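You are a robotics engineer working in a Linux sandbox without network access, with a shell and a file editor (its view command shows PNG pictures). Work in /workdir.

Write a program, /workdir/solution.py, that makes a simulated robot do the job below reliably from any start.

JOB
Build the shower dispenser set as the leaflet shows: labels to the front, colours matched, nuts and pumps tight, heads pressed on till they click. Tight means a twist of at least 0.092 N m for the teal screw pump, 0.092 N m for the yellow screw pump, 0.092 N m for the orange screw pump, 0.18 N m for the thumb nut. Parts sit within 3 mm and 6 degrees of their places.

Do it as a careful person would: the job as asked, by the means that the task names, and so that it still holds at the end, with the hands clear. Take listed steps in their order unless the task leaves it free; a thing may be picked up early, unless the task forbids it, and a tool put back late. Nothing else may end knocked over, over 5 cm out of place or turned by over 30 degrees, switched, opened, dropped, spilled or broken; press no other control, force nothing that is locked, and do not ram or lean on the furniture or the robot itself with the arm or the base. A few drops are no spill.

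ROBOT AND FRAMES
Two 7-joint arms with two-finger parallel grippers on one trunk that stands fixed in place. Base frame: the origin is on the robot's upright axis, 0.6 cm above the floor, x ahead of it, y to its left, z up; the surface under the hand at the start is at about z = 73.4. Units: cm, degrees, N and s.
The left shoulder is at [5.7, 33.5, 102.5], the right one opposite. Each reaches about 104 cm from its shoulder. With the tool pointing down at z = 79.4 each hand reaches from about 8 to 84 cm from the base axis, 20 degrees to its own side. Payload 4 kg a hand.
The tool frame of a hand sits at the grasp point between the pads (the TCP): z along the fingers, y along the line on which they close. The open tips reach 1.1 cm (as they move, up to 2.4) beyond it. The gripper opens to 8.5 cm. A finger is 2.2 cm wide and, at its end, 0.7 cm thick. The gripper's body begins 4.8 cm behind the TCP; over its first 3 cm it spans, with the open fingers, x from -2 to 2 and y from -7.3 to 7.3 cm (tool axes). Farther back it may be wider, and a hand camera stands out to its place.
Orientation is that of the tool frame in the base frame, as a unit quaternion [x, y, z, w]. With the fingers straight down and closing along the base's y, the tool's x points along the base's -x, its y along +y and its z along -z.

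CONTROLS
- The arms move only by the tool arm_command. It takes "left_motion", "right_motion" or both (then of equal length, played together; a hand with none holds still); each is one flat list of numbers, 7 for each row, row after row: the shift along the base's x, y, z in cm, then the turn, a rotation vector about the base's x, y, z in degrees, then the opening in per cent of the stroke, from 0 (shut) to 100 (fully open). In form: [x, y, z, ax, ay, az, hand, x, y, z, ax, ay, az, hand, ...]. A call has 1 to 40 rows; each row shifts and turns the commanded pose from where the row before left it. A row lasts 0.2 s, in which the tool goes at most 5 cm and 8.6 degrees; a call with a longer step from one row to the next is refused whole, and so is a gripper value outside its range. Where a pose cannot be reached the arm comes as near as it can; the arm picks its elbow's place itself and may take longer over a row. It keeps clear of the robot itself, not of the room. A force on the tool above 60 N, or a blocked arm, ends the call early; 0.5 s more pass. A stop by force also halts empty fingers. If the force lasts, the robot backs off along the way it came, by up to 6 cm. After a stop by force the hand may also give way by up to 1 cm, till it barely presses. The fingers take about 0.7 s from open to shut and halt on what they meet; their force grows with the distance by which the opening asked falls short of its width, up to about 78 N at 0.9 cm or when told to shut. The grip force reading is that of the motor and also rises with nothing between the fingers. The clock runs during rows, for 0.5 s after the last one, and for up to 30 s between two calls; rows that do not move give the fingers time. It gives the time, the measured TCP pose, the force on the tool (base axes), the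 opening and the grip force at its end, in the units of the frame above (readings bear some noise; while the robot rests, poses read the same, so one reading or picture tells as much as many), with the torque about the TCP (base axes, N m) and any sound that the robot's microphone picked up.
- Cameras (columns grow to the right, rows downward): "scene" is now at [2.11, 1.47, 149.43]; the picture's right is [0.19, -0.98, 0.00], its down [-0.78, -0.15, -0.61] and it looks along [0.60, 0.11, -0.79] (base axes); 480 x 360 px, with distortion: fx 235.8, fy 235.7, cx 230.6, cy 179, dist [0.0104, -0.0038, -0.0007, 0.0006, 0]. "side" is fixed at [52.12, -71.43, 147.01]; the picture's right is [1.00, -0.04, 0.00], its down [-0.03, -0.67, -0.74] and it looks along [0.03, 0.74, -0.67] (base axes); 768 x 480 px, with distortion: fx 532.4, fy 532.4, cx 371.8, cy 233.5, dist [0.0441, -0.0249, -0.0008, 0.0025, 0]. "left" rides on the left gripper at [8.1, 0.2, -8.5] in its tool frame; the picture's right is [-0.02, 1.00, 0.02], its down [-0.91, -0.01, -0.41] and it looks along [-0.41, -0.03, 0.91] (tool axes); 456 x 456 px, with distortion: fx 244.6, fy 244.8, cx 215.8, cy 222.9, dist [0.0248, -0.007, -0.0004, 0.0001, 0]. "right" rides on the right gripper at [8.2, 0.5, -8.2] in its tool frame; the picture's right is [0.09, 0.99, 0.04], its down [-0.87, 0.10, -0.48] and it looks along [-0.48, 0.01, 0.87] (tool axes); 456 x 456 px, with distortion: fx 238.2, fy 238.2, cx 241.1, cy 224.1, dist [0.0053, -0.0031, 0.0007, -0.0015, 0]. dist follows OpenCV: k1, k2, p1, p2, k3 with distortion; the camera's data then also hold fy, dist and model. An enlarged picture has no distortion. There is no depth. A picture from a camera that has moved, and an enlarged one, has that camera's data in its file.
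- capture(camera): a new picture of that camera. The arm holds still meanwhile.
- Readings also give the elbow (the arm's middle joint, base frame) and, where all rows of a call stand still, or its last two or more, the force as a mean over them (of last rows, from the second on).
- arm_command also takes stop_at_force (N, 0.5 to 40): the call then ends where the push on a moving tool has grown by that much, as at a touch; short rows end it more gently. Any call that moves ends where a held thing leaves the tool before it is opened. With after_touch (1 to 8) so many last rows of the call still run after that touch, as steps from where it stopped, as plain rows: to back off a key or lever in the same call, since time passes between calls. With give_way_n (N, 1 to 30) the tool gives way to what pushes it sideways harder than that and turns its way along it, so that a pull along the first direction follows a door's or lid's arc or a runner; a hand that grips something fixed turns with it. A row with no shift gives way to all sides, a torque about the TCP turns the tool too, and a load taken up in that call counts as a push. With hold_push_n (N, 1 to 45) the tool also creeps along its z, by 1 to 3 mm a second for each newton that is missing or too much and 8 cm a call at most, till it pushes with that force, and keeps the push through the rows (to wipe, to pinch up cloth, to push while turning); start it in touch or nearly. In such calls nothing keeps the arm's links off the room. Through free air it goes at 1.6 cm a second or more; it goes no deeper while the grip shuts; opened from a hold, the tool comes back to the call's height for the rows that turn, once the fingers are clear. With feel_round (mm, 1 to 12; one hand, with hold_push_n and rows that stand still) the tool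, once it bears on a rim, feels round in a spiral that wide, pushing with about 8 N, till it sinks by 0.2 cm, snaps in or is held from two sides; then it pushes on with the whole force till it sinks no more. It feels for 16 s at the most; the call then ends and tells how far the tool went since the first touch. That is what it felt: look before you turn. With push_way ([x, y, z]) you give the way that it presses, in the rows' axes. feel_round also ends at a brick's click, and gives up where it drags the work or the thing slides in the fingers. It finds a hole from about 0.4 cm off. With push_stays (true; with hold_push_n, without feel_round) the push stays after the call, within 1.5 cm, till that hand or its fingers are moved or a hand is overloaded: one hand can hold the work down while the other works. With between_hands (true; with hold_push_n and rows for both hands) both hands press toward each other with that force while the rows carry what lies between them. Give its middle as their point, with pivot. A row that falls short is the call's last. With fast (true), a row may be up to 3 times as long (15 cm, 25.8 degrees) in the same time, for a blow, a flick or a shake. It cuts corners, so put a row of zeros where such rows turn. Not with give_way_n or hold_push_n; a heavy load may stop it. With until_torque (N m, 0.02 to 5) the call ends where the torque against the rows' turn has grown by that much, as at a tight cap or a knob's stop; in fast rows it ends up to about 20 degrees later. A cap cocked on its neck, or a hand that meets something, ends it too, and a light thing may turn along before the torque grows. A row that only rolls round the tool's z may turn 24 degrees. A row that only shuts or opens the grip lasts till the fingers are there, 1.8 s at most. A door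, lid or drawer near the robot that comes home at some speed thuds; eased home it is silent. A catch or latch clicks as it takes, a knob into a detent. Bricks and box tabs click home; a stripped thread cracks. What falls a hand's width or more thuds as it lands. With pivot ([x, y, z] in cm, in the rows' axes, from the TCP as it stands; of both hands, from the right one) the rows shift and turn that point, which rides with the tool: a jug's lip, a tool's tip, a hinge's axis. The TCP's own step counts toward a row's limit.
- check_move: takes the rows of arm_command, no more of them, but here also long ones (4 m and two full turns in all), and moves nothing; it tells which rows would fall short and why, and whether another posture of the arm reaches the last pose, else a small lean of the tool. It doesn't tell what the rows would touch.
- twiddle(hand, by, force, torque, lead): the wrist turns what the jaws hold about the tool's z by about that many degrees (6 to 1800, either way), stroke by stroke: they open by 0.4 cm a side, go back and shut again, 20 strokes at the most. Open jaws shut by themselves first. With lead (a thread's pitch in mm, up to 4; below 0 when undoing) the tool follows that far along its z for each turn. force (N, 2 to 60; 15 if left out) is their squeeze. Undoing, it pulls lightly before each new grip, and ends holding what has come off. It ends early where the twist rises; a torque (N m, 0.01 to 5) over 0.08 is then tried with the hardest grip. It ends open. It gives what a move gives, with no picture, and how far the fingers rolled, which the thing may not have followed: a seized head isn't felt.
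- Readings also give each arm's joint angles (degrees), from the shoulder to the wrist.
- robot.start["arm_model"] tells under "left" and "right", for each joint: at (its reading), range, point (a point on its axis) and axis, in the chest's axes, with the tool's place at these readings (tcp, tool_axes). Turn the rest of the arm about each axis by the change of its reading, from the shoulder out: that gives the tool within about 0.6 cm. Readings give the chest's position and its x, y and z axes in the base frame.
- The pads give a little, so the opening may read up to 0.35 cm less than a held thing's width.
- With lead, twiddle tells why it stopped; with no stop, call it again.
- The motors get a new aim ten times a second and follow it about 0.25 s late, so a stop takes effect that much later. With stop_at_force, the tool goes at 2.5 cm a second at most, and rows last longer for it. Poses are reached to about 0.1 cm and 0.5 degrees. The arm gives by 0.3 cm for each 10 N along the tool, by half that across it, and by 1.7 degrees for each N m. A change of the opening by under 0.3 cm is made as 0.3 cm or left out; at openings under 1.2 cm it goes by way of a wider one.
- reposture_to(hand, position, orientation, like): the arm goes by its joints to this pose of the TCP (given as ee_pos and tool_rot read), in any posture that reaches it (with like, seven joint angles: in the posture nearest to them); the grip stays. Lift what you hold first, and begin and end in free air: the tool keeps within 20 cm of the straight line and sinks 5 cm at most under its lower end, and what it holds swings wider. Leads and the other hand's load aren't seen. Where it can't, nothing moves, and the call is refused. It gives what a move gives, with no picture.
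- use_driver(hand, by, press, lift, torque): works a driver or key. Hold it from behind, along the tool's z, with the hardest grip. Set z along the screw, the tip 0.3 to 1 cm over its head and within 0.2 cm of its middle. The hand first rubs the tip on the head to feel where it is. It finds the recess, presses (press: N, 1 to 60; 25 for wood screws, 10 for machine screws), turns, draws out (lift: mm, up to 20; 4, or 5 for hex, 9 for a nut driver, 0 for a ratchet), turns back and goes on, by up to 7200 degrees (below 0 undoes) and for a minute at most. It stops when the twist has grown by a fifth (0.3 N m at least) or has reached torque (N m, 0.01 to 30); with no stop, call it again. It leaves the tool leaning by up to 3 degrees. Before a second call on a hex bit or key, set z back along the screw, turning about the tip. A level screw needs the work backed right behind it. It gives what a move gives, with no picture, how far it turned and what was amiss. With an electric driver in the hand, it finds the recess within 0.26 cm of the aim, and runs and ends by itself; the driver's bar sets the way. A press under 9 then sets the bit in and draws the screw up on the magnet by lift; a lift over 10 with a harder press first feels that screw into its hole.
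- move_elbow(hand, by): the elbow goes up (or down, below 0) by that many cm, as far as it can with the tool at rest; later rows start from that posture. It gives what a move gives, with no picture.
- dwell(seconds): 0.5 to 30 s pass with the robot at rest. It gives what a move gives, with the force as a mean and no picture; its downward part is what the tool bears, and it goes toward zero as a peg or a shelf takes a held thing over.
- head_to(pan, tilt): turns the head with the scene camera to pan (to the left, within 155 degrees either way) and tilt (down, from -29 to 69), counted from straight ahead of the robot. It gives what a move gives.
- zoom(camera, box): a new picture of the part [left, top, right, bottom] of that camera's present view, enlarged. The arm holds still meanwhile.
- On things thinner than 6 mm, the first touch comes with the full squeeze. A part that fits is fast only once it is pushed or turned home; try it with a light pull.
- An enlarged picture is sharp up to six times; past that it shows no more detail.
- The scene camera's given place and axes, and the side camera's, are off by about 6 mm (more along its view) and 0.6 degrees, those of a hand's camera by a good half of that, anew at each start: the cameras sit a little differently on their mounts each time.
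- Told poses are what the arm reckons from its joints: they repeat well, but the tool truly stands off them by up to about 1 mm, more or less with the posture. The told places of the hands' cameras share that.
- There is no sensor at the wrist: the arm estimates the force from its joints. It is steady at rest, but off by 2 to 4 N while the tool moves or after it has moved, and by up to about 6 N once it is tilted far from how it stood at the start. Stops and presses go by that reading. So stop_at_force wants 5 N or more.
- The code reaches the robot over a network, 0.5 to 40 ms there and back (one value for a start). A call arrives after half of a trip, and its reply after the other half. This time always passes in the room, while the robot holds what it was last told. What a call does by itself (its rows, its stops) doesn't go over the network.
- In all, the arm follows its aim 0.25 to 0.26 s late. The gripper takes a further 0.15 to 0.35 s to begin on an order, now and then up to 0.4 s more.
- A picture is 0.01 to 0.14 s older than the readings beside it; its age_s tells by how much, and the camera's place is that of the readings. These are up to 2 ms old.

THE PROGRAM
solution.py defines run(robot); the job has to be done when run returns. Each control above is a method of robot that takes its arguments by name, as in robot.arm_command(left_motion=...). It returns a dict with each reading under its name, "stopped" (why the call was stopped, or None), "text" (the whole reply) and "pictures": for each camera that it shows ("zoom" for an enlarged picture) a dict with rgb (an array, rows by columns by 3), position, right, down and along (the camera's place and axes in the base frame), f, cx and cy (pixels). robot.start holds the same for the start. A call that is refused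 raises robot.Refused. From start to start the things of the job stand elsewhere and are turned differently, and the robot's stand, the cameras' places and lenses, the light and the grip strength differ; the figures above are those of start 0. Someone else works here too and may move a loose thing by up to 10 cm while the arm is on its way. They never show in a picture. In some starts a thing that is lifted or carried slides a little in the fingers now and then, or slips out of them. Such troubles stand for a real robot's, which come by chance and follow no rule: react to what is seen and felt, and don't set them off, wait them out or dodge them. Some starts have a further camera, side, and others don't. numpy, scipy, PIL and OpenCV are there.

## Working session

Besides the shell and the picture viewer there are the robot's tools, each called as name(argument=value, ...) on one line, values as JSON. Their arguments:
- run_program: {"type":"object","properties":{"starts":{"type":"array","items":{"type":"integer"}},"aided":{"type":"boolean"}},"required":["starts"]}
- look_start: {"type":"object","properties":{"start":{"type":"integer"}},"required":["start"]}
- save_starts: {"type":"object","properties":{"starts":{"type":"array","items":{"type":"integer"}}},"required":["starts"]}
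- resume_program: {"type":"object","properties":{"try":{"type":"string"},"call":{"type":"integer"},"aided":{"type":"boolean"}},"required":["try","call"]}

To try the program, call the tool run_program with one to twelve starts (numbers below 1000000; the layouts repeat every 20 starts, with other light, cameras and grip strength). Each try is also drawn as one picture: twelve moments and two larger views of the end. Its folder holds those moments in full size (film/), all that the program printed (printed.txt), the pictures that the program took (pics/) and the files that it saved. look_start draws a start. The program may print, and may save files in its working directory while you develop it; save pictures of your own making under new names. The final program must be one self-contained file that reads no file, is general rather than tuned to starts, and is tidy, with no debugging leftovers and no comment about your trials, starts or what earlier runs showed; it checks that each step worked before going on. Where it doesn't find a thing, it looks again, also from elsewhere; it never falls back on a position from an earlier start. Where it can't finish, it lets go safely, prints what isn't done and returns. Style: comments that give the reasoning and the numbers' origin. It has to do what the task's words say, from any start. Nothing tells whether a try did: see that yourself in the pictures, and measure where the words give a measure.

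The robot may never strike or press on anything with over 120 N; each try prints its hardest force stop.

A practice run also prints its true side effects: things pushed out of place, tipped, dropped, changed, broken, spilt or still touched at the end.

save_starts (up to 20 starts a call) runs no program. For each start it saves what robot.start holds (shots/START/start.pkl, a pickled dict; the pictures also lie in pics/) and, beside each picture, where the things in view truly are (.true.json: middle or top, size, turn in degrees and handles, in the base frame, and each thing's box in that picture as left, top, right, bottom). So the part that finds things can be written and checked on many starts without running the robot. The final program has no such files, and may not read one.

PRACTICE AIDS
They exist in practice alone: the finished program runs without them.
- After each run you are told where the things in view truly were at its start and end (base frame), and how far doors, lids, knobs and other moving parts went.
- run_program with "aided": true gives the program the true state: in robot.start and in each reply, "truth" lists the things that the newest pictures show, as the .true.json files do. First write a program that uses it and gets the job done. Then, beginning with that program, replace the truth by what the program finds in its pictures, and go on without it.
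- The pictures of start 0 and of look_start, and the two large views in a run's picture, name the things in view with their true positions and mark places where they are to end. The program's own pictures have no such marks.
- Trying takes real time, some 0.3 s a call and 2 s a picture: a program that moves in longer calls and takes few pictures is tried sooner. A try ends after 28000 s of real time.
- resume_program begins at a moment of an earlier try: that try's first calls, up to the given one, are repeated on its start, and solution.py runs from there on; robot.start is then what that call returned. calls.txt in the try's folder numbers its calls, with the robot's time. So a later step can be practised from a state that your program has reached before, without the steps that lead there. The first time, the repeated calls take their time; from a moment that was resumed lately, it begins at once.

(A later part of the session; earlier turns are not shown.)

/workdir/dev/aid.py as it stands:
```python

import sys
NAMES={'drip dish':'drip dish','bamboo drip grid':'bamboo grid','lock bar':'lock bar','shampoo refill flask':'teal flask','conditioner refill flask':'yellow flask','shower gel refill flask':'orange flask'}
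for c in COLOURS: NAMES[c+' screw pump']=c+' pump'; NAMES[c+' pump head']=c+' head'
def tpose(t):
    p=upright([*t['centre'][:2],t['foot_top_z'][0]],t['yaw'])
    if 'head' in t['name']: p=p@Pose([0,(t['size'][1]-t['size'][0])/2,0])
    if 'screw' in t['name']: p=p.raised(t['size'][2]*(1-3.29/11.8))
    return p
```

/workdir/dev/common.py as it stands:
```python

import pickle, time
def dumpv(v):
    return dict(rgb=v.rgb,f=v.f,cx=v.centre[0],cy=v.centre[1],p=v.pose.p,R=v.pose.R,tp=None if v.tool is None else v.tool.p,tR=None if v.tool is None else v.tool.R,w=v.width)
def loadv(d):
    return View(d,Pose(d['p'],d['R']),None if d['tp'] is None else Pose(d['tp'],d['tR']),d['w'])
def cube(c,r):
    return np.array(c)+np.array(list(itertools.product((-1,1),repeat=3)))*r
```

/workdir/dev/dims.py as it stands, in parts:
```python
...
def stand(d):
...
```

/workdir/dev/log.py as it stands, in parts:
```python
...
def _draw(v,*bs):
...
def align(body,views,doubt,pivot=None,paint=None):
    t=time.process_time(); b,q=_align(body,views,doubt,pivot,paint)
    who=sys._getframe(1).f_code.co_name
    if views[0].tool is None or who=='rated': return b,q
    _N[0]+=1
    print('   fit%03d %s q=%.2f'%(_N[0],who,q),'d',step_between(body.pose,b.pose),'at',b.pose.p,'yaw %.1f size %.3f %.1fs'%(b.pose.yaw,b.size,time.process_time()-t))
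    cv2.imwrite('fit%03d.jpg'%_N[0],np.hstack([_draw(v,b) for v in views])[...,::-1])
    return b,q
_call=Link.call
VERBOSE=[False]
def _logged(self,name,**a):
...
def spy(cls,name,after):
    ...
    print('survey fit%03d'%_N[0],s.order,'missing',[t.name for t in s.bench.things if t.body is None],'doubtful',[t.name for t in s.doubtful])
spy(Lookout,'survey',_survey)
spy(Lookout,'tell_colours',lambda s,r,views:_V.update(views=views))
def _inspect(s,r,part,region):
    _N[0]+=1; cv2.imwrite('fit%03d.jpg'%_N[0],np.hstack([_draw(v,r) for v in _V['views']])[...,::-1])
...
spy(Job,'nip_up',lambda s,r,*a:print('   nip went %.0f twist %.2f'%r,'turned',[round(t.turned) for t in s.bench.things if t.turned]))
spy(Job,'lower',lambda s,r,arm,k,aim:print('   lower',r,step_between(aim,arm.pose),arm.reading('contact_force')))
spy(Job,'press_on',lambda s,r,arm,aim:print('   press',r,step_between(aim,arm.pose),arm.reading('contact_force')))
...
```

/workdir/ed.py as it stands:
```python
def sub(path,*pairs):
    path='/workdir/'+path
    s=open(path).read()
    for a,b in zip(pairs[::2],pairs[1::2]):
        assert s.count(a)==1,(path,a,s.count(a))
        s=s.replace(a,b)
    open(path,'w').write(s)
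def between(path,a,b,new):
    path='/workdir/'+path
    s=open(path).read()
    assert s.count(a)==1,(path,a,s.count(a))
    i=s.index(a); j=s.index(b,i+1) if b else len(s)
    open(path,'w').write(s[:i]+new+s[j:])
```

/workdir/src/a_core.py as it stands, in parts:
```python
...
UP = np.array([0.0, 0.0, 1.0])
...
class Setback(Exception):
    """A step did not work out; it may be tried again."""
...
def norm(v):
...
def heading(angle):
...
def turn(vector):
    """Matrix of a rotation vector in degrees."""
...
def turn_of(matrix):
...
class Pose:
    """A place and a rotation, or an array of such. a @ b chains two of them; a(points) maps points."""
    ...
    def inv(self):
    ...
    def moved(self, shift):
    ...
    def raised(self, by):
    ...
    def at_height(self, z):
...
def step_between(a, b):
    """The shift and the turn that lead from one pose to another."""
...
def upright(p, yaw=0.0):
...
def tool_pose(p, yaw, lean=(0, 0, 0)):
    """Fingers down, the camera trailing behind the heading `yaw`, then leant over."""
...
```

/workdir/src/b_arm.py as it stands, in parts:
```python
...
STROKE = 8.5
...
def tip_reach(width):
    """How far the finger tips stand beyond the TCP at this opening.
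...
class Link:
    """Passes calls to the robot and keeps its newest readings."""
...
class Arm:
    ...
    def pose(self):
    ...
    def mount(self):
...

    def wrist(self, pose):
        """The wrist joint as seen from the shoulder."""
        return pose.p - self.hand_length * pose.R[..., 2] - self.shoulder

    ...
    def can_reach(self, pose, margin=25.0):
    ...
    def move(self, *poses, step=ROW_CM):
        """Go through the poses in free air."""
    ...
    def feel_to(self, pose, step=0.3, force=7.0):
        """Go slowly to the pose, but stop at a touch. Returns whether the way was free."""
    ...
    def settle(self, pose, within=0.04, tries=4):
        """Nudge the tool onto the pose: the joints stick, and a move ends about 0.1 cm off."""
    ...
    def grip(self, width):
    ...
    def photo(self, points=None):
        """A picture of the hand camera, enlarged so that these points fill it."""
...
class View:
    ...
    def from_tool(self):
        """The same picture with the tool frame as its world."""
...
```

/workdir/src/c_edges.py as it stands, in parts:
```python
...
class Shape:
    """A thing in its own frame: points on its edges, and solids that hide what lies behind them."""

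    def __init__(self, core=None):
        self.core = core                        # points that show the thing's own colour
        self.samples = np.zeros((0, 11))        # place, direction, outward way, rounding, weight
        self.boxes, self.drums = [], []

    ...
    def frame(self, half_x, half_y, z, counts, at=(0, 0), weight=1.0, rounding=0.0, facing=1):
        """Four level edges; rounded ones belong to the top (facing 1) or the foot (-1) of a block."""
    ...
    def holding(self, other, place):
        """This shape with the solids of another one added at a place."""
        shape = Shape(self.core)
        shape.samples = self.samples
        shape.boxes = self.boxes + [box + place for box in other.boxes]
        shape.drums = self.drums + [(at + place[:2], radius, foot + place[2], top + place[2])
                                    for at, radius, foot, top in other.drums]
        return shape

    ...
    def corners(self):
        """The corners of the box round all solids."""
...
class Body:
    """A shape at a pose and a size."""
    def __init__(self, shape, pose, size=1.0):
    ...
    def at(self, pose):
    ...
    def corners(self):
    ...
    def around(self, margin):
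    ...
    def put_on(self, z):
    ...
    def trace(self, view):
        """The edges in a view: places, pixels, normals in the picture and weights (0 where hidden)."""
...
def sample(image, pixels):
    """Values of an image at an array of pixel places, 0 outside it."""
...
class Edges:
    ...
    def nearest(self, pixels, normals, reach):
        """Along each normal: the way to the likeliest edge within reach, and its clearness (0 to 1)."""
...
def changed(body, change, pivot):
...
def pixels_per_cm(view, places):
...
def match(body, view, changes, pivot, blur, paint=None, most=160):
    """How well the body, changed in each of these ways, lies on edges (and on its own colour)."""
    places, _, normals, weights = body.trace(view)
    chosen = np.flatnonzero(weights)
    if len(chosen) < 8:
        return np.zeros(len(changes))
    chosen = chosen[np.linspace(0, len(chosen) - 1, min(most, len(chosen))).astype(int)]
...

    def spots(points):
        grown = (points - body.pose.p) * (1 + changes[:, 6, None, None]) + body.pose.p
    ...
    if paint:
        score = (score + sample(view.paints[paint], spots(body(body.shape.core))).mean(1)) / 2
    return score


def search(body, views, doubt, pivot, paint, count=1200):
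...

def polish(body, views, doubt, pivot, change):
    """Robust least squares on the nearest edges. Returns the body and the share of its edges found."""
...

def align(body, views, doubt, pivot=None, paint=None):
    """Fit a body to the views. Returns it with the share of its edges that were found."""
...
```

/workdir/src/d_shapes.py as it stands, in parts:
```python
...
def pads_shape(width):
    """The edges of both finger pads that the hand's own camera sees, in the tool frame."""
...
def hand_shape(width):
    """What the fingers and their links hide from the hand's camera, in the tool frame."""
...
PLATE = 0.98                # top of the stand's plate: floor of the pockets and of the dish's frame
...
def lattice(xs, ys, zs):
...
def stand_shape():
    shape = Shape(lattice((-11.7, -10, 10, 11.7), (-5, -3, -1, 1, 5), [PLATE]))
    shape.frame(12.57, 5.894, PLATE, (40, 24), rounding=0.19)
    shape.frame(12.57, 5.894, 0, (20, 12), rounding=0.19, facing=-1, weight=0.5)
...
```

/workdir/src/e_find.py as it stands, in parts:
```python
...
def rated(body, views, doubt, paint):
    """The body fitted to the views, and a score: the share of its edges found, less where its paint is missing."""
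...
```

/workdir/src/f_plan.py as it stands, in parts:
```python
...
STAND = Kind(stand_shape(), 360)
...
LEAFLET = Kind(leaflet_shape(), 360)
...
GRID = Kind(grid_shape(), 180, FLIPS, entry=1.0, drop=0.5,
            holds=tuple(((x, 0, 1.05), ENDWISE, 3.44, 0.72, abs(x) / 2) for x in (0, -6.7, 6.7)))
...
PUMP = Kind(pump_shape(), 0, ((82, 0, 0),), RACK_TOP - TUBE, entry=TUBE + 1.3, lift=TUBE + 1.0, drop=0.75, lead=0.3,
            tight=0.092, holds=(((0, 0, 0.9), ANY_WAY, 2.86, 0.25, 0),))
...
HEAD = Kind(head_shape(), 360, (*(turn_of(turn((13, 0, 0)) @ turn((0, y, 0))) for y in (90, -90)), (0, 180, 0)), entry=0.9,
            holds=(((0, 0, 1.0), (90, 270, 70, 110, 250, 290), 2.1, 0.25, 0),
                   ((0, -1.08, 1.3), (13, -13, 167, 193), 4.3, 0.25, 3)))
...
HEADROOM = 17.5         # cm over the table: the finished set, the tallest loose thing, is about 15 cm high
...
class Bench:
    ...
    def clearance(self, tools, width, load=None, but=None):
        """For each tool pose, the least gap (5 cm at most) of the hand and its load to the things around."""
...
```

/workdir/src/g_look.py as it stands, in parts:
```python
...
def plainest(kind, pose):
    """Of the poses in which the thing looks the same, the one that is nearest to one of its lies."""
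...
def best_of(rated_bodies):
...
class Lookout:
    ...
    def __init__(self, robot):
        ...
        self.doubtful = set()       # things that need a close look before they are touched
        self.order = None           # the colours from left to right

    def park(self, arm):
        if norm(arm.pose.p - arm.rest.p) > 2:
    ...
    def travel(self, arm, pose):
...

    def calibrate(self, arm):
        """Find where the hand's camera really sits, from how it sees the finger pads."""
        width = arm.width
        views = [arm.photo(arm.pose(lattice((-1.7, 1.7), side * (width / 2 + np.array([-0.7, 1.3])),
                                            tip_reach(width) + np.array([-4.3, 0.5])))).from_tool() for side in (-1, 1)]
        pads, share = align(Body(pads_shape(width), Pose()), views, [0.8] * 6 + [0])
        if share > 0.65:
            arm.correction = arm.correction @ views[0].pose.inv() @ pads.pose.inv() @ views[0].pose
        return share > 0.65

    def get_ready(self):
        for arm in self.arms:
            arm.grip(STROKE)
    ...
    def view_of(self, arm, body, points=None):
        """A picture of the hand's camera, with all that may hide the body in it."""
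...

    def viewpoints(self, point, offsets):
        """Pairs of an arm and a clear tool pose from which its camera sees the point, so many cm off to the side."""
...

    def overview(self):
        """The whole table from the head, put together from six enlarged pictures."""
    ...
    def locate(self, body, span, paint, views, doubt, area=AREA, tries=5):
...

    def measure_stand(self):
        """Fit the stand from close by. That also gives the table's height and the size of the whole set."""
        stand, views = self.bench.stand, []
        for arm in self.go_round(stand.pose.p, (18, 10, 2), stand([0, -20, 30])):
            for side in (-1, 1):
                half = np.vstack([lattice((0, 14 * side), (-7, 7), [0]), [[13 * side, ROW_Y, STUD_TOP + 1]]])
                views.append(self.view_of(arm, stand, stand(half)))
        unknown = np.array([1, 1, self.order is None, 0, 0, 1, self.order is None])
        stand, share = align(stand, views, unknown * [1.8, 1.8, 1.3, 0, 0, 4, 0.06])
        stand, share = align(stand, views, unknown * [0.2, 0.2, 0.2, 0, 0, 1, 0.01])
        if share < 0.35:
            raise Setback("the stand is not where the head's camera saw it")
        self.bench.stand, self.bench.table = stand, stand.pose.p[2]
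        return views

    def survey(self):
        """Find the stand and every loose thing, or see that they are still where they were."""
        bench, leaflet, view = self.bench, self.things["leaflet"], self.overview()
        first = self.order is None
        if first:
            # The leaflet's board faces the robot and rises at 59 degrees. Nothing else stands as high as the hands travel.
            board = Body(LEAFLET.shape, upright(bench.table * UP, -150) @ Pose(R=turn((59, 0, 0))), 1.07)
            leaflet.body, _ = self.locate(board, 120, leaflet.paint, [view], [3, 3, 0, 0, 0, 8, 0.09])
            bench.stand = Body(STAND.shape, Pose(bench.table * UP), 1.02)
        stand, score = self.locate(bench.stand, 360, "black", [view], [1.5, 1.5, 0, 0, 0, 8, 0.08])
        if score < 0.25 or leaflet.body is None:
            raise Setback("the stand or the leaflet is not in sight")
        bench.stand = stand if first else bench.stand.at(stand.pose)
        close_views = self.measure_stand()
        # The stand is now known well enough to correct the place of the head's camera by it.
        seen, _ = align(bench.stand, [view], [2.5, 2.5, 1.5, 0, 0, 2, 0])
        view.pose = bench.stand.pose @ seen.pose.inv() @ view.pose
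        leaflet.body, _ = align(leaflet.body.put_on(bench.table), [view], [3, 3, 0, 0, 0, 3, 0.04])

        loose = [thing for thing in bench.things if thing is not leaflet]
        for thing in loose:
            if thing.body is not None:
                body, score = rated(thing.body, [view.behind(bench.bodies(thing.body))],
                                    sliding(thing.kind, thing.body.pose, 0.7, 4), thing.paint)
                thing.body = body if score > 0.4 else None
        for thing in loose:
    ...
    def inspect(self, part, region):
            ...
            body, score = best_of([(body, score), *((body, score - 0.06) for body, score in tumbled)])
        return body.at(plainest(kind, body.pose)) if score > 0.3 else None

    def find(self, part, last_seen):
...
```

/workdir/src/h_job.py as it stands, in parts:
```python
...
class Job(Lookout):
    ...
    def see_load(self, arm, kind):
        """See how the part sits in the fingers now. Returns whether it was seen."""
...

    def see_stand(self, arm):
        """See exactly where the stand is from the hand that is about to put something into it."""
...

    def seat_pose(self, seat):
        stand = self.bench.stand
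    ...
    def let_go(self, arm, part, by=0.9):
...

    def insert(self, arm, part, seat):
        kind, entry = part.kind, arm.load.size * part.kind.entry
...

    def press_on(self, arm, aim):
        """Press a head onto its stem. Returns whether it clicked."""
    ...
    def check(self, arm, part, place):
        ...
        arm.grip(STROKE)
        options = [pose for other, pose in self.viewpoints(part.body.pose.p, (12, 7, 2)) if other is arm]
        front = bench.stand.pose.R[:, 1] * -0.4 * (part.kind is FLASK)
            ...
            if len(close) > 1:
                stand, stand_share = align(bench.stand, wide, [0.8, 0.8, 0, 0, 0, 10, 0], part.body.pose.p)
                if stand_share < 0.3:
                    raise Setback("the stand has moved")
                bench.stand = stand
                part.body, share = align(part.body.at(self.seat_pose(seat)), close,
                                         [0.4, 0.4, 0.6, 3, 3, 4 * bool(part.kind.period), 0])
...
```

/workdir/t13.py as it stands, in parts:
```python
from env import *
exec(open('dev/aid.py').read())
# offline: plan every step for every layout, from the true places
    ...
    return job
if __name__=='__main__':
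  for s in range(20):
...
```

View /workdir/pics/m.png

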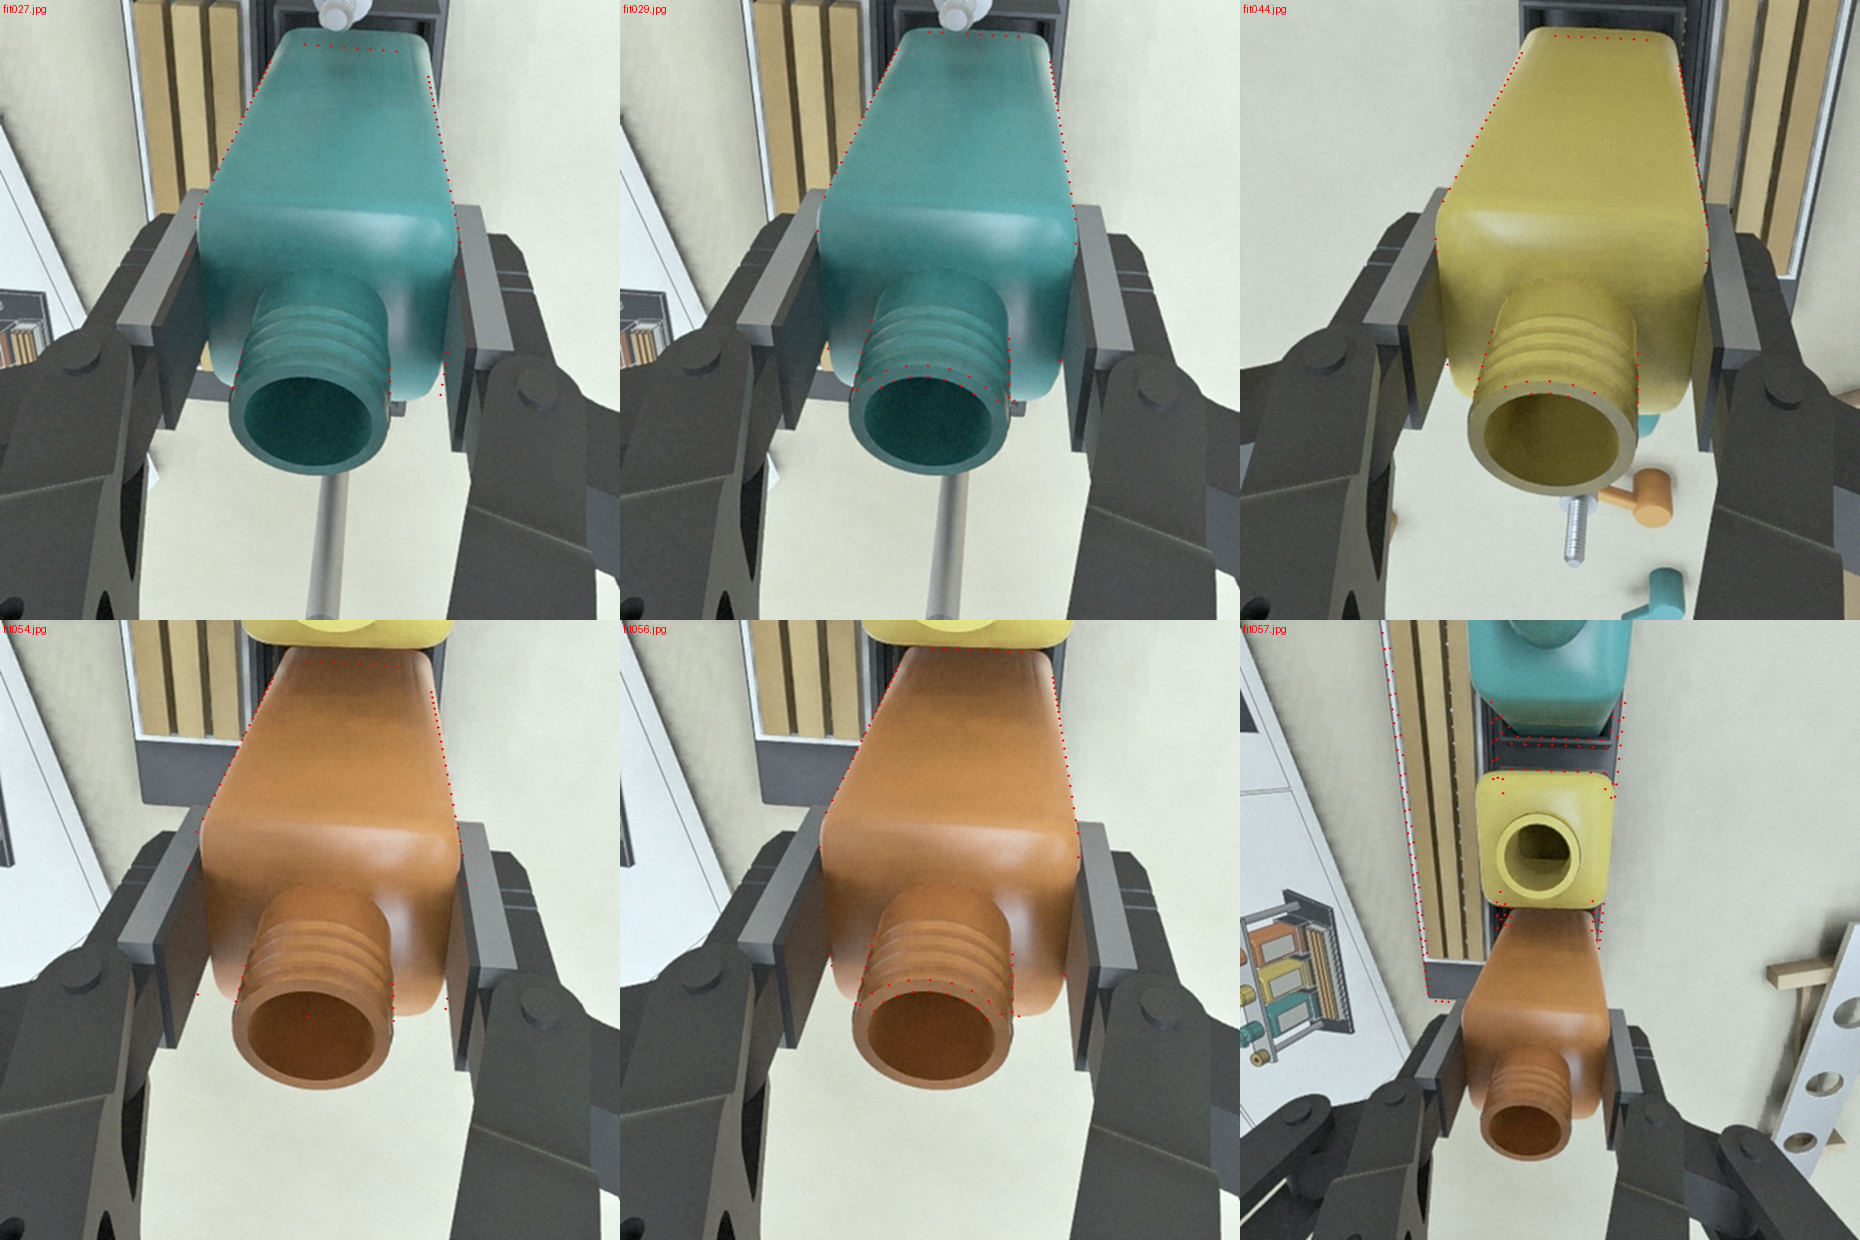

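```bash
cd /workdir && ls runs/017_start2/pics/*.png | tail -45 | xargs -n1 basename | tr '\n' ' '
```

```text
217_zoom.png 221_zoom.png 223_zoom.png 225_zoom.png 233_zoom.png 234_zoom.png 272_zoom.png 273_zoom.png 309_zoom.png 321_zoom.png 322_zoom.png 323_zoom.png 324_zoom.png 325_zoom.png 326_zoom.png 330_zoom.png 331_zoom.png 332_zoom.png 333_zoom.png 334_zoom.png 335_zoom.png 338_zoom.png 339_zoom.png 340_zoom.png 341_zoom.png 342_zoom.png 343_zoom.png 346_zoom.png 347_zoom.png 348_zoom.png 349_zoom.png 350_zoom.png 351_zoom.png 354_zoom.png 355_zoom.png 356_zoom.png 357_zoom.png 358_zoom.png 359_zoom.png 361_zoom.png 362_zoom.png 363_zoom.png 364_zoom.png 365_zoom.png 366_zoom.png 
```

```bash
cd /workdir && sed -i 's/,288,1)/,321,1)/' t14.py && python t14.py | tail -13
```

```text
[0.71, 0.7, 0.69, 0.69, 0.69]
[26.045 71.324 74.   ] -152.09355093305874 0.15151091006529765 0.9958946
[57.321 79.739 74.   ] 176.0781514705237 0.15108890200066105 1.0
[36.516 76.322 74.   ] 4.090154384257253 0.1824351614396473 1.0
[55.412 77.51  74.   ] -176.08856881898186 0.16531867289148625 1.0
[25.11 74.26 74.  ] -136.64817140169436 0.1541355611603986 0.99536943
[[ 47.363   0.041   0.744]
 [ 37.36    0.172   0.388]
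 [ 28.503   0.026   0.265]
 [291.528   0.013   0.256]
 [ 20.555   0.016   0.263]
 [ 34.794   0.039   0.301]
 [ 38.303   0.204   0.444]]
```

View /workdir/pics/m.png

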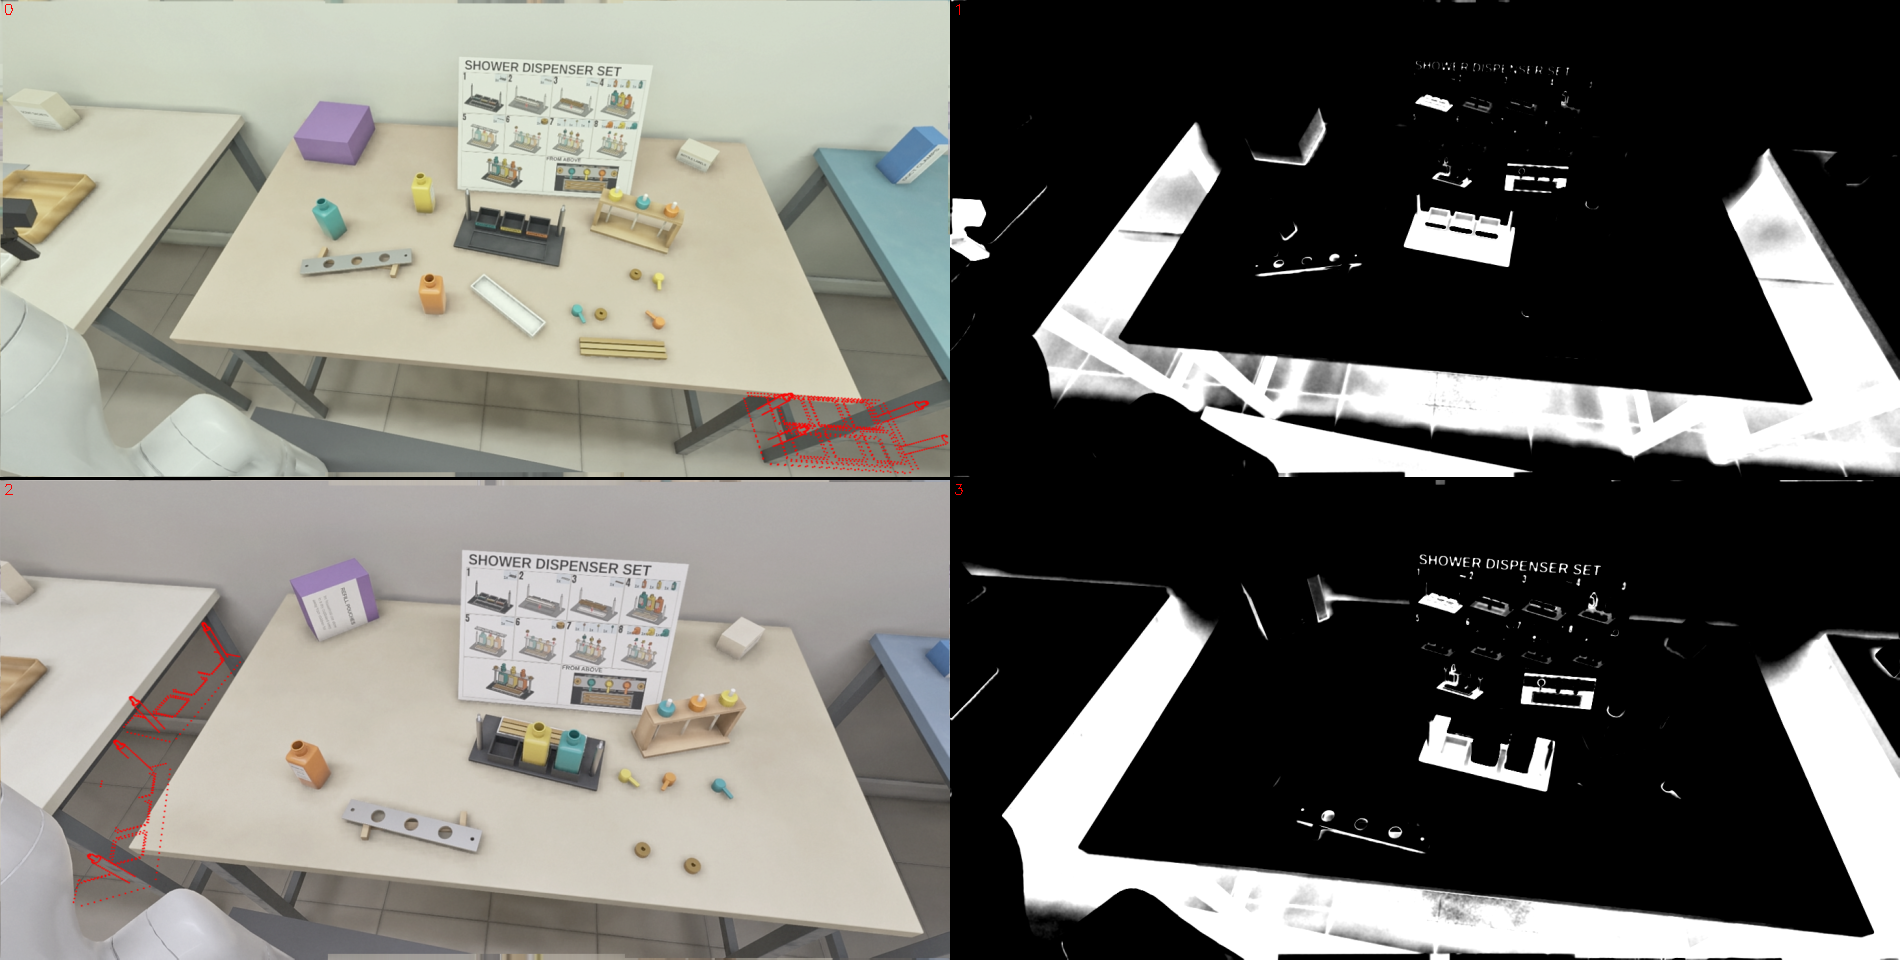

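```bash
cd /workdir && python - <<'E'
from ed import *
between('src/c_edges.py','def polish(','def align(','''def misfits(body, view, reach):
    """Compare the body's edges with the nearest ones in the view. For each visible edge point, returns its place,
    its misfit, what a shift of the point along x, y and z does to that, its weight and the clearness of its edge.
    """
    places, pixels, normals, weights = body.trace(view)
    places, pixels, normals, weights = (a[weights > 0] for a in (places, pixels, normals, weights))
    if len(places) < 8:
        return np.zeros((0, 3)), np.zeros(0), np.zeros((0, 3)), np.zeros(0), np.zeros(0)
    miss, clear = view.edges.nearest(pixels, normals, reach)
    slant = -((pixels - view.centre) * normals).sum(1, keepdims=True)
    pull = np.hstack([view.f * normals, slant]) @ view.pose.R.T / ((places - view.pose.p) @ view.pose.R[:, 2:])
    # One unit of misfit: a pixel, or the 0.02 cm to which models and arm poses are good.
    unit_miss = max(1.0, 0.02 * pixels_per_cm(view, places))
    return places, miss / unit_miss, pull / unit_miss, weights, clear


def effects(places, pull, pivot, origin):
    """What each of the seven figures of a change does to the misfits."""
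    return np.hstack([pull, np.radians(np.cross(places - pivot, pull)), (pull * (places - origin)).sum(1, keepdims=True)])


def robust_step(rows, misses, trust, reach, doubt, change):
    """The change, improved by least squares that ignore far misses, and the weight left to each miss."""
    free, step = doubt > 0, np.zeros(len(doubt))
    prior, used = 1 / doubt[free] ** 2, rows[:, free]
    for _ in range(6):
        weights = trust / (1 + ((misses - rows @ step) / (0.6 * reach)) ** 2) ** 2
        step[free] = np.linalg.solve(used.T @ (used * weights[:, None]) + np.diag(prior),
                                     used.T @ (weights * misses) - prior * change[free])
    return change + step, weights


def polish(body, views, doubt, pivot, change):
    """Pull the body onto the nearest edges. Returns it and the share of its edges found."""
    for reach in (4, 3, 2, 2):
        now = changed(body, change, pivot)
        places, misses, pull, weights, clear = map(np.concatenate, zip(*(misfits(now, view, reach) for view in views)))
        if not len(places):
            return body, 0.0
        rows = effects(places, pull, pivot + change[:3], now.pose.p)
        change, found = robust_step(rows, misses, weights * clear, reach, doubt, change)
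    return changed(body, change, pivot), float(found.sum() / weights.sum())


''')
E
cat > t15.py <<'E'
from env import *
exec(open('dev/aid.py').read())
def adjust(stand, sets, armdoubt=0.03, cam=(0.5,0.5)):
    # sets: list of (pad views, stand views); unknown: stand 7, per camera 6(+1), per view 3
    n=len(sets); nv=sum(len(s[1]) for s in sets)
    doubt=np.r_[[1,1,1,0,0,2,0.03],([cam[0]]*3+[cam[1]]*3+[0])*n,[armdoubt]*3*nv]; ch=np.zeros(len(doubt))
    for reach in (5,4,3,2,2,2):
        now=changed(stand,ch[:7],stand.pose.p); R=[];M=[];T=[];W=[];j=7+7*n
        for k,(pads,views) in enumerate(sets):
            c=ch[7+7*k:14+7*k]; fix=Pose(c[:3],turn(c[3:6]))
            for v in pads+views:
                ispad=any(v is p for p in pads)
                w=copy.copy(v); w.pose=v.tool@fix@v.tool.inv()@v.pose
                if not ispad: w.pose=w.pose.moved(ch[j:j+3])
                places,miss,pull,wt,clear=misfits(Body(pads_shape(v.width),v.tool) if ispad else now,w,reach)
                r=np.zeros((len(miss),len(ch)))
                if not ispad: r[:,:7]=effects(places,pull,now.pose.p,now.pose.p); r[:,j:j+3]=-pull; j+=3
                r[:,7+7*k:14+7*k]=-effects(v.tool.inv()(places),pull@v.tool.R,0,0)
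                R.append(r);M.append(miss);T.append(wt*clear);W.append(wt)
        ch,found=robust_step(np.vstack(R),np.concatenate(M),np.concatenate(T),reach,doubt,ch)
    return changed(stand,ch[:7],stand.pose.p),ch[7:7+7*n].reshape(n,7)[:,:6],found.sum()/np.concatenate(W).sum(),ch[7+7*n:].reshape(-1,3)
if __name__=='__main__':
  for f in sorted(glob.glob('runs/018*/cap3.pkl')):
    d=pickle.load(open(f,'rb')); t=d['truth'][0]; size=t['size'][0]/25.14; z=t['foot_top_z'][0]
    st=Body(STAND.shape,Pose(*d['stand'][:2]),d['stand'][2])
    print(f,'true z',z,'size %.4f'%size,'old dz %.2f ds %.4f'%(st.pose.p[2]-z,st.size-size),[ '%.2f'%(a['touch'][0]-tip_reach(a['touch'][1])-PLATE*size-z) for a in d['arms'].values() if a['touch']])
    sets=[]
    for side,a in d['arms'].items():
        vs=[]
        for off,roll,x in a['views']:
            v=loadv(x); v.screens=[Body(hand_shape(v.width),v.tool)]; vs.append(v)
        sets.append(([loadv(x) for x in a['pads']],vs))
    def rep(tag,sets,**k):
        b,c,q,a=adjust(st,sets,**k); print('   %-10s dz %.2f ds %.4f q %.2f'%(tag,b.pose.p[2]-z,b.size-size,q),'arm %.2f'%a.std(),c.ravel().round(2))
    rep('all',sets); rep('rigid',sets,armdoubt=0); rep('left',sets[:1]); rep('right',sets[1:])
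    rep('4 views',[(p,[v[0],v[2],v[4],v[6]]) for p,v in sets])
E
python t15.py
```

```text
runs/018_start1/cap3.pkl true z 73.2 size 1.0541 old dz -0.33 ds 0.0097 ['-0.03', '-0.10']
   all        dz -0.11 ds 0.0021 q 0.65 arm 0.02 [-0.01 -0.   -0.01 -0.04 -0.34 -0.05 -0.01 -0.   -0.01 -0.09 -0.29 -0.08]
   rigid      dz -0.11 ds 0.0017 q 0.62 arm 0.00 [-0.01 -0.    0.03 -0.04 -0.38 -0.07 -0.01  0.   -0.01 -0.13 -0.3  -0.09]
   left       dz -0.05 ds 0.0010 q 0.62 arm 0.02 [-0.01  0.   -0.01 -0.03 -0.37 -0.01]
   right      dz -0.15 ds 0.0029 q 0.68 arm 0.02 [-0.01 -0.   -0.01 -0.1  -0.27 -0.1 ]
   4 views    dz -0.11 ds 0.0024 q 0.65 arm 0.02 [-0.01 -0.   -0.01 -0.04 -0.37 -0.04 -0.   -0.   -0.01 -0.06 -0.24 -0.05]
runs/018_start2/cap3.pkl true z 74.3 size 0.9984 old dz 0.03 ds -0.0014 ['-0.11', '-0.03']
   all        dz -0.02 ds 0.0003 q 0.70 arm 0.03 [ 0.    0.01 -0.01  0.1  -0.03  0.14 -0.   -0.    0.   -0.   -0.06 -0.04]
   rigid      dz -0.00 ds 0.0001 q 0.59 arm 0.00 [ 0.    0.01 -0.    0.14 -0.04  0.16 -0.01 -0.    0.   -0.   -0.07 -0.04]
   left       dz -0.02 ds -0.0005 q 0.68 arm 0.02 [ 0.    0.01 -0.    0.1  -0.02  0.13]
   right      dz -0.03 ds 0.0014 q 0.73 arm 0.02 [-0.   -0.   -0.    0.   -0.06 -0.02]
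   4 views    dz -0.01 ds 0.0002 q 0.72 arm 0.03 [ 0.    0.01 -0.    0.07  0.03  0.12 -0.    0.    0.   -0.   -0.08 -0.01]
runs/018_start23/cap3.pkl true z 74.7 size 1.0064 old dz 0.00 ds -0.0020 ['-0.01', '-0.07']
   all        dz 0.02 ds -0.0013 q 0.68 arm 0.03 [-0.    0.   -0.    0.03 -0.09  0.02 -0.    0.   -0.   -0.06 -0.07 -0.03]
   rigid      dz 0.03 ds -0.0011 q 0.60 arm 0.00 [-0.01  0.01  0.01  0.03 -0.07  0.12  0.    0.   -0.01 -0.07 -0.07  0.06]
   left       dz 0.07 ds -0.0017 q 0.67 arm 0.02 [-0.    0.   -0.01  0.02 -0.11  0.04]
   right      dz -0.03 ds -0.0008 q 0.70 arm 0.02 [-0.   -0.   -0.   -0.08 -0.05 -0.08]
   4 views    dz -0.00 ds -0.0004 q 0.71 arm 0.03 [-0.    0.   -0.    0.04 -0.08  0.03 -0.   -0.   -0.   -0.06 -0.04 -0.06]
runs/018_start29/cap3.pkl true z 73.8 size 1.0660 old dz 0.13 ds -0.0022 ['0.08', '0.06']
   all        dz 0.05 ds 0.0013 q 0.67 arm 0.05 [ 0.   -0.    0.   -0.02  0.    0.01  0.   -0.   -0.   -0.02  0.03 -0.07]
   rigid      dz 0.04 ds 0.0013 q 0.52 arm 0.00 [ 0.   -0.    0.   -0.09 -0.01 -0.08  0.   -0.   -0.   -0.02  0.07 -0.06]
   left       dz 0.02 ds 0.0028 q 0.69 arm 0.04 [ 0.   -0.   -0.   -0.03  0.03 -0.06]
   right      dz 0.12 ds -0.0020 q 0.67 arm 0.02 [-0.    0.   -0.    0.01  0.    0.01]
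   4 views    dz 0.08 ds 0.0003 q 0.69 arm 0.05 [ 0.   -0.    0.   -0.01  0.07 -0.04  0.   -0.   -0.   -0.05  0.   -0.06]
runs/018_start35/cap3.pkl true z 73.1 size 0.9984 old dz -0.08 ds 0.0023 ['-0.10', '-0.09']
   all        dz -0.04 ds 0.0003 q 0.68 arm 0.03 [ 0.    0.   -0.01  0.01 -0.11 -0.02  0.   -0.    0.01 -0.08  0.09 -0.12]
   rigid      dz -0.10 ds 0.0022 q 0.62 arm 0.00 [ 0.   -0.   -0.    0.03 -0.07 -0.06  0.   -0.01  0.   -0.09  0.14 -0.2 ]
   left       dz -0.02 ds -0.0006 q 0.64 arm 0.02 [ 0.    0.   -0.01  0.01 -0.12 -0.  ]
   right      dz -0.02 ds -0.0004 q 0.72 arm 0.02 [ 0.   -0.    0.01 -0.08  0.07 -0.11]
   4 views    dz -0.07 ds 0.0006 q 0.70 arm 0.03 [ 0.    0.   -0.    0.03 -0.07  0.02  0.   -0.    0.01 -0.06  0.1  -0.11]
```

```bash
cd /workdir && python - <<'E'
from ed import *
sub('src/c_edges.py','''    def __init__(self, core=None):
        self.core = core                        # points that show the thing's own colour
''','''    def __init__(self, core=None, halo=None):
        self.core, self.halo = core, halo       # points that show the thing's own colour, and points that must not
''','''        """This shape with the solids of another one added at a place."""
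        shape = Shape(self.core)
        shape.samples = self.samples
''','''        """This shape with another one added at a place."""
        shape = Shape(self.core, self.halo)
        shape.samples = np.vstack([self.samples, other.samples + np.pad(place, (0, 8))])
''','''        score = (score + sample(view.paints[paint], spots(body(body.shape.core))).mean(1)) / 2
''','''        score = (score + sample(view.paints[paint], spots(body(body.shape.core))).mean(1)) / 2
        if body.shape.halo is not None:
            score -= sample(view.paints[paint], spots(body(body.shape.halo))).mean(1) / 2
''')
open('src/c_edges.py','a').write('''

def adjust_cameras(body, cameras):
    """Fit a body on the table and the hand cameras' mounts together.

    Each camera comes as its views of its own pads and of the body. The pads fix its place, but its aim only
    to 0.3 degrees; views of one body from all round fix the aim. Returns the body, and each camera's
    correction in its tool frame.
    """
    # The unknowns: a change of the body, one of each camera, and the arm's own error at each view.
    doubt = np.r_[[1, 1, 1, 0, 0, 2, 0.03], ([0.5] * 6 + [0]) * len(cameras),
                  [0.03] * 3 * sum(len(views) for _, views in cameras)]
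    change = np.zeros(len(doubt))

    def correction(k):
        return Pose(change[7 * k:7 * k + 3], turn(change[7 * k + 3:7 * k + 6]))

    for reach in (5, 4, 3, 2, 2, 2):
        now, terms, column = changed(body, change[:7], body.pose.p), [], 7 + 7 * len(cameras)
        for k, (pad_views, views) in enumerate(cameras, 1):
            for view in pad_views + views:
                of_body, seen = view in views, copy.copy(view)
                seen.pose = view.tool @ correction(k) @ view.tool.inv() @ view.pose
                if of_body:
                    seen.pose = seen.pose.moved(change[column:column + 3])
                places, misses, pull, weights, clear = misfits(now if of_body else Body(pads_shape(view.width), view.tool), seen, reach)
                rows = np.zeros((len(places), len(change)))
                rows[:, 7 * k:7 * k + 7] = -effects(view.tool.inv()(places), pull @ view.tool.R, 0, 0)
                if of_body:
                    rows[:, :7], rows[:, column:column + 3] = effects(places, pull, now.pose.p, now.pose.p), -pull
                    column += 3
                terms.append((rows, misses, weights * clear * (1 if of_body else 0.3)))
        change, _ = robust_step(*map(np.concatenate, zip(*terms)), reach, doubt, change)
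    return changed(body, change[:7], body.pose.p), [correction(k + 1) for k in range(len(cameras))]
''')
sub('src/d_shapes.py','''    shape = Shape(lattice((-11.7, -10, 10, 11.7), (-5, -3, -1, 1, 5), [PLATE]))
''','''    """The floor is as dark as the stand, which is told from it by the bare table all round."""
    shape = Shape(lattice((-11.7, -10, 10, 11.7), (-5, -3, -1, 1, 5), [PLATE]),
                  np.vstack([lattice((-15.5, 15.5), (-5, 0, 5), [0]), lattice((-12, -6, 0, 6, 12), (-9, 9), [0])]))
''')
between('src/g_look.py','    def calibrate(self, arm):','    def get_ready','''    def calibrate(self, arm):
        """Find where the hand's camera really sits, from how it sees the finger pads. Returns whether that worked."""
        width = arm.width
        views = [arm.photo(arm.pose(lattice((-1.7, 1.7), side * (width / 2 + np.array([-0.7, 1.3])),
                                            tip_reach(width) + np.array([-4.3, 0.5])))).from_tool() for side in (-1, 1)]
        pads, share = align(Body(pads_shape(width), Pose()), views, [0.8] * 6 + [0])
        if share > 0.65:
            self.pad_views[arm] = views
            arm.correct_camera(pads.pose.inv(), views)
        return share > 0.65

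''')
sub('src/g_look.py','''        self.order = None           # the colours from left to right
''','''        self.order = None           # the colours from left to right
        self.pad_views = {}
''')
sub('src/b_arm.py','''    def wrist(self, pose):''','''    def correct_camera(self, change, views):
        """Shift and turn the camera in the tool frame, also in views that it has already taken."""
        self.correction = self.told_mount.inv() @ change @ self.mount
        for view in views:
            view.pose = view.tool @ self.mount

    def wrist(self, pose):''')
between('src/g_look.py','    def viewpoints(','    def overview(','''    def viewpoints(self, point, offsets, arms=None):
        """Pairs of an arm and a clear tool pose from which its camera sees the point, so many cm off to the side."""
        for offset, arm, yaw in itertools.product(offsets, arms or self.arms, range(0, 360, 20)):
            pose = tool_pose(point + (arm.mount.p[0] - offset) * heading(yaw), yaw).at_height(self.bench.table + HEADROOM + 2.6)
            if arm.can_reach(pose) and self.bench.clearance([pose], STROKE)[0] > 3:
                yield arm, pose

    def go_round(self, point, offsets, side, arms=None):
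        """Take a hand's camera to three viewpoints far apart, one of them near `side`; yields the arm at each."""
        options = list(self.viewpoints(point, offsets, arms)) or list(self.viewpoints(point, (22, 28), arms))
        if not options:
            raise Setback("neither arm can come near enough to look")
        arm = max(self.arms, key=lambda arm: sum(other is arm for other, _ in options))
        poses = [pose for other, pose in options if other is arm]
        eyes = np.array([pose(arm.mount.p) for pose in poses])
        chosen = [np.argmin(norm(eyes - side))]
        for _ in range(2):
            chosen.append(np.argmax(np.min([norm(eyes - eyes[k]) for k in chosen], 0)))
        for k in sorted(chosen, key=lambda k: arm.roll(poses[k]), reverse=bool(arm.roll_now > 180)):
            self.travel(arm, poses[k])
            if arm.opening < STROKE:
                arm.grip(STROKE)
            yield arm

''')
between('src/g_look.py','    def measure_stand(','        # The stand is now known well','''    def measure_stand(self):
        """Fit the stand from close by with both hands' cameras, and those to it. Returns the views.

        That also gives the table's height and the size of the whole set.
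        """
        stand = self.bench.stand
        by_arm = {arm: [self.view_of(arm, stand, stand.around(1.5)) for offsets in ((17, 12), (2, 6))
                        for _ in self.go_round(stand.pose.p, offsets, stand([0, -20, 30]), [arm])]
                  for arm in self.arms if any(self.viewpoints(stand.pose.p, [6], [arm]))}
        views = sum(by_arm.values(), [])
        stand, share = align(stand, views, [1.8, 1.8, 1.3, 0, 0, 4, 0.06]) if views else (stand, 0)
        if share < 0.3:
            raise Setback("the stand is not where the head's camera saw it")
        self.bench.stand, corrections = adjust_cameras(stand, [(self.pad_views[arm], by_arm[arm]) for arm in by_arm])
        self.bench.table = self.bench.stand.pose.p[2]
        for arm, correction in zip(by_arm, corrections):
            arm.correct_camera(correction, self.pad_views[arm] + by_arm[arm])
        return views

    def survey(self):
        """Find the stand and every loose thing, or see that they are still where they were."""
        bench, leaflet, view = self.bench, self.things["leaflet"], self.overview()
        first = self.order is None
        if first:
            # The leaflet's board faces the robot and rises at 59 degrees. Nothing else stands as high as the hands travel.
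            board = Body(LEAFLET.shape, upright(bench.table * UP, -150) @ Pose(R=turn((59, 0, 0))), 1.07)
            leaflet.body, _ = self.locate(board, 120, leaflet.paint, [view], [3, 3, 0, 0, 0, 8, 0.09])
            bench.stand = Body(STAND.shape, Pose(bench.table * UP), 1.02)
        doubt = [1.5, 1.5, 0, 0, 0, 8, 0.08]
        stand, score = best_of([self.locate(bench.stand, 360, "black", [view], doubt), rated(bench.stand, [view], doubt, "black")])
        if score < 0.2 or leaflet.body is None:
            raise Setback("the stand or the leaflet is not in sight")
        if first:
            bench.stand = stand
            close_views = self.measure_stand()
        else:
            bench.stand = bench.stand.at(stand.pose)
            self.refit_stand([self.view_of(arm, bench.stand, bench.stand.around(1.5))
                              for arm in self.go_round(stand.pose.p, (17, 10, 2), np.zeros(3))])
''')
sub('src/g_look.py','''    def survey(self):''','''    def refit_stand(self, views):
        stand, share = align(self.bench.stand, views, [1.8, 1.8, 0, 0, 0, 10, 0])
        if share < 0.3:
            raise Setback("the stand has moved")
        self.bench.stand = stand

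    def survey(self):''','''        return body.at(plainest(kind, body.pose)) if score > 0.3 else None
''','''        if score < 0.3:
            return None
        return body.at(plainest(kind, body.pose)).put_on(max(body.foot, self.bench.table))
''')
between('src/h_job.py','    def see_stand(','    def seat_pose(','''    def see_stand(self, arm, kind, seat):
        """See exactly where the stand is from the hand that is about to put something into it.

        The parts in it have some play; an enlarged view of the seat makes the one that matters count the most.
        """
        stand, radius = self.bench.stand, abs(kind.shape.corners[:, 0]).max() + 1.5
        near_seat = stand(seat.p + lattice((-radius, radius), (-radius, radius), (-1.5, 1.5)))
        views = [self.view_of(arm, stand), self.view_of(arm, stand, near_seat)]
        still, share = align(stand, views, [0.3, 0.3, 0, 0, 0, 0, 0])
        moved, moved_share = align(stand, views, [2, 2, 0, 0, 0, 8, 0], stand(seat.p))
        if max(share, moved_share) < 0.3:
            raise Setback("the stand has moved")
        self.bench.stand = moved if moved_share > share + 0.06 else still

''')
between('src/h_job.py','    def insert(','    def press_on(','''    def aim(self, arm, seat):
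        """The tool pose that has the load in its seat."""
        return self.seat_pose(seat) @ arm.load.pose.inv()

    def insert(self, arm, part, seat):
        kind, above = part.kind, seat.raised(part.kind.entry + 0.4)
        self.travel(arm, self.aim(arm, above).raised(1.1))
        for _ in range(2):
            if not self.see_load(arm, kind):
                raise Setback("it has shifted too far in the fingers")
            self.see_stand(arm, kind, seat)
            arm.move(self.aim(arm, above), step=1)
            arm.settle(self.aim(arm, above))
            if self.press_on(arm, self.aim(arm, seat)) if kind is HEAD else self.lower(arm, kind, seat.raised(kind.drop)):
                self.let_go(arm, part, 0.5 if kind is GRID else 0.9)
                part.body, part.turned = part.body.at(self.seat_pose(seat)), 0.0
                return
            arm.feel_to(arm.pose.at_height(self.aim(arm, above).p[2] + 1.1), 0.5, 20)
        raise Setback("it does not go in")

    def lower(self, arm, kind, seat):
        """Feel the part down into its seat; where it lands on a rim, try a little to each side. Returns whether it is in."""
        if kind is PUMP and arm.feel_to(self.aim(arm, seat).raised(1.8), 0.5):
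            arm.settle(self.aim(arm, seat).raised(1.8))
        # The seats leave about 0.1 cm of play, and the aim is good to about as much.
        nudges = [np.zeros(3)] * 2 + [0.13 * heading(angle) for angle in (0, 180, 120, 300, 240, 60)]
        for k, nudge in enumerate(nudges):
            if k == 1:
                self.see_load(arm, kind)
            aim = self.aim(arm, seat).moved(nudge)
            if k > 1:
                arm.settle(aim.at_height(arm.pose.p[2] + 0.2))
            # A screw part is set right down on its thread.
            arm.feel_to(aim.raised(-0.3 if kind.lead else 0.03), 0.12, 9 if k else 6)
            if arm.pose.p[2] - aim.p[2] < 0.25:
                return True
        return False

''')
sub('src/h_job.py','''                stand, stand_share = align(bench.stand, wide, [0.8, 0.8, 0, 0, 0, 10, 0], part.body.pose.p)
                if stand_share < 0.3:
                    raise Setback("the stand has moved")
                bench.stand = stand
''','''                self.refit_stand(wide)
''','''[pose for other, pose in self.viewpoints(part.body.pose.p, (12, 7, 2)) if other is arm]''','''[pose for _, pose in self.viewpoints(part.body.pose.p, (12, 7, 2), [arm])]''')
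sub('dev/log.py',"lambda s,r,arm,k,aim:print('   lower',r,step_between(aim,arm.pose)","lambda s,r,arm,k,seat:print('   lower',r,step_between(s.aim(arm,seat),arm.pose)",
"np.hstack([_draw(v,b) for v in views])","np.hstack([_draw(v,b) for v in views[:4]])",
"_call=Link.call\n","""_adj=adjust_cameras
def adjust_cameras(body,cams):
    b,c=_adj(body,cams); print('adjust z %.2f size %.4f'%(b.pose.p[2],b.size),[turn_of(x.R) for x in c]); return b,c
_call=Link.call
""","spy(Lookout,'survey',_survey)\n","spy(Lookout,'survey',_survey)\nspy(Lookout,'locate_lying',lambda s,r,t,bodies,*a:print('%s(%d) %.2f'%(t.name,len(bodies),r[1]),end='; '))\n")
E
./mk x1
```

```text
(no output)
```

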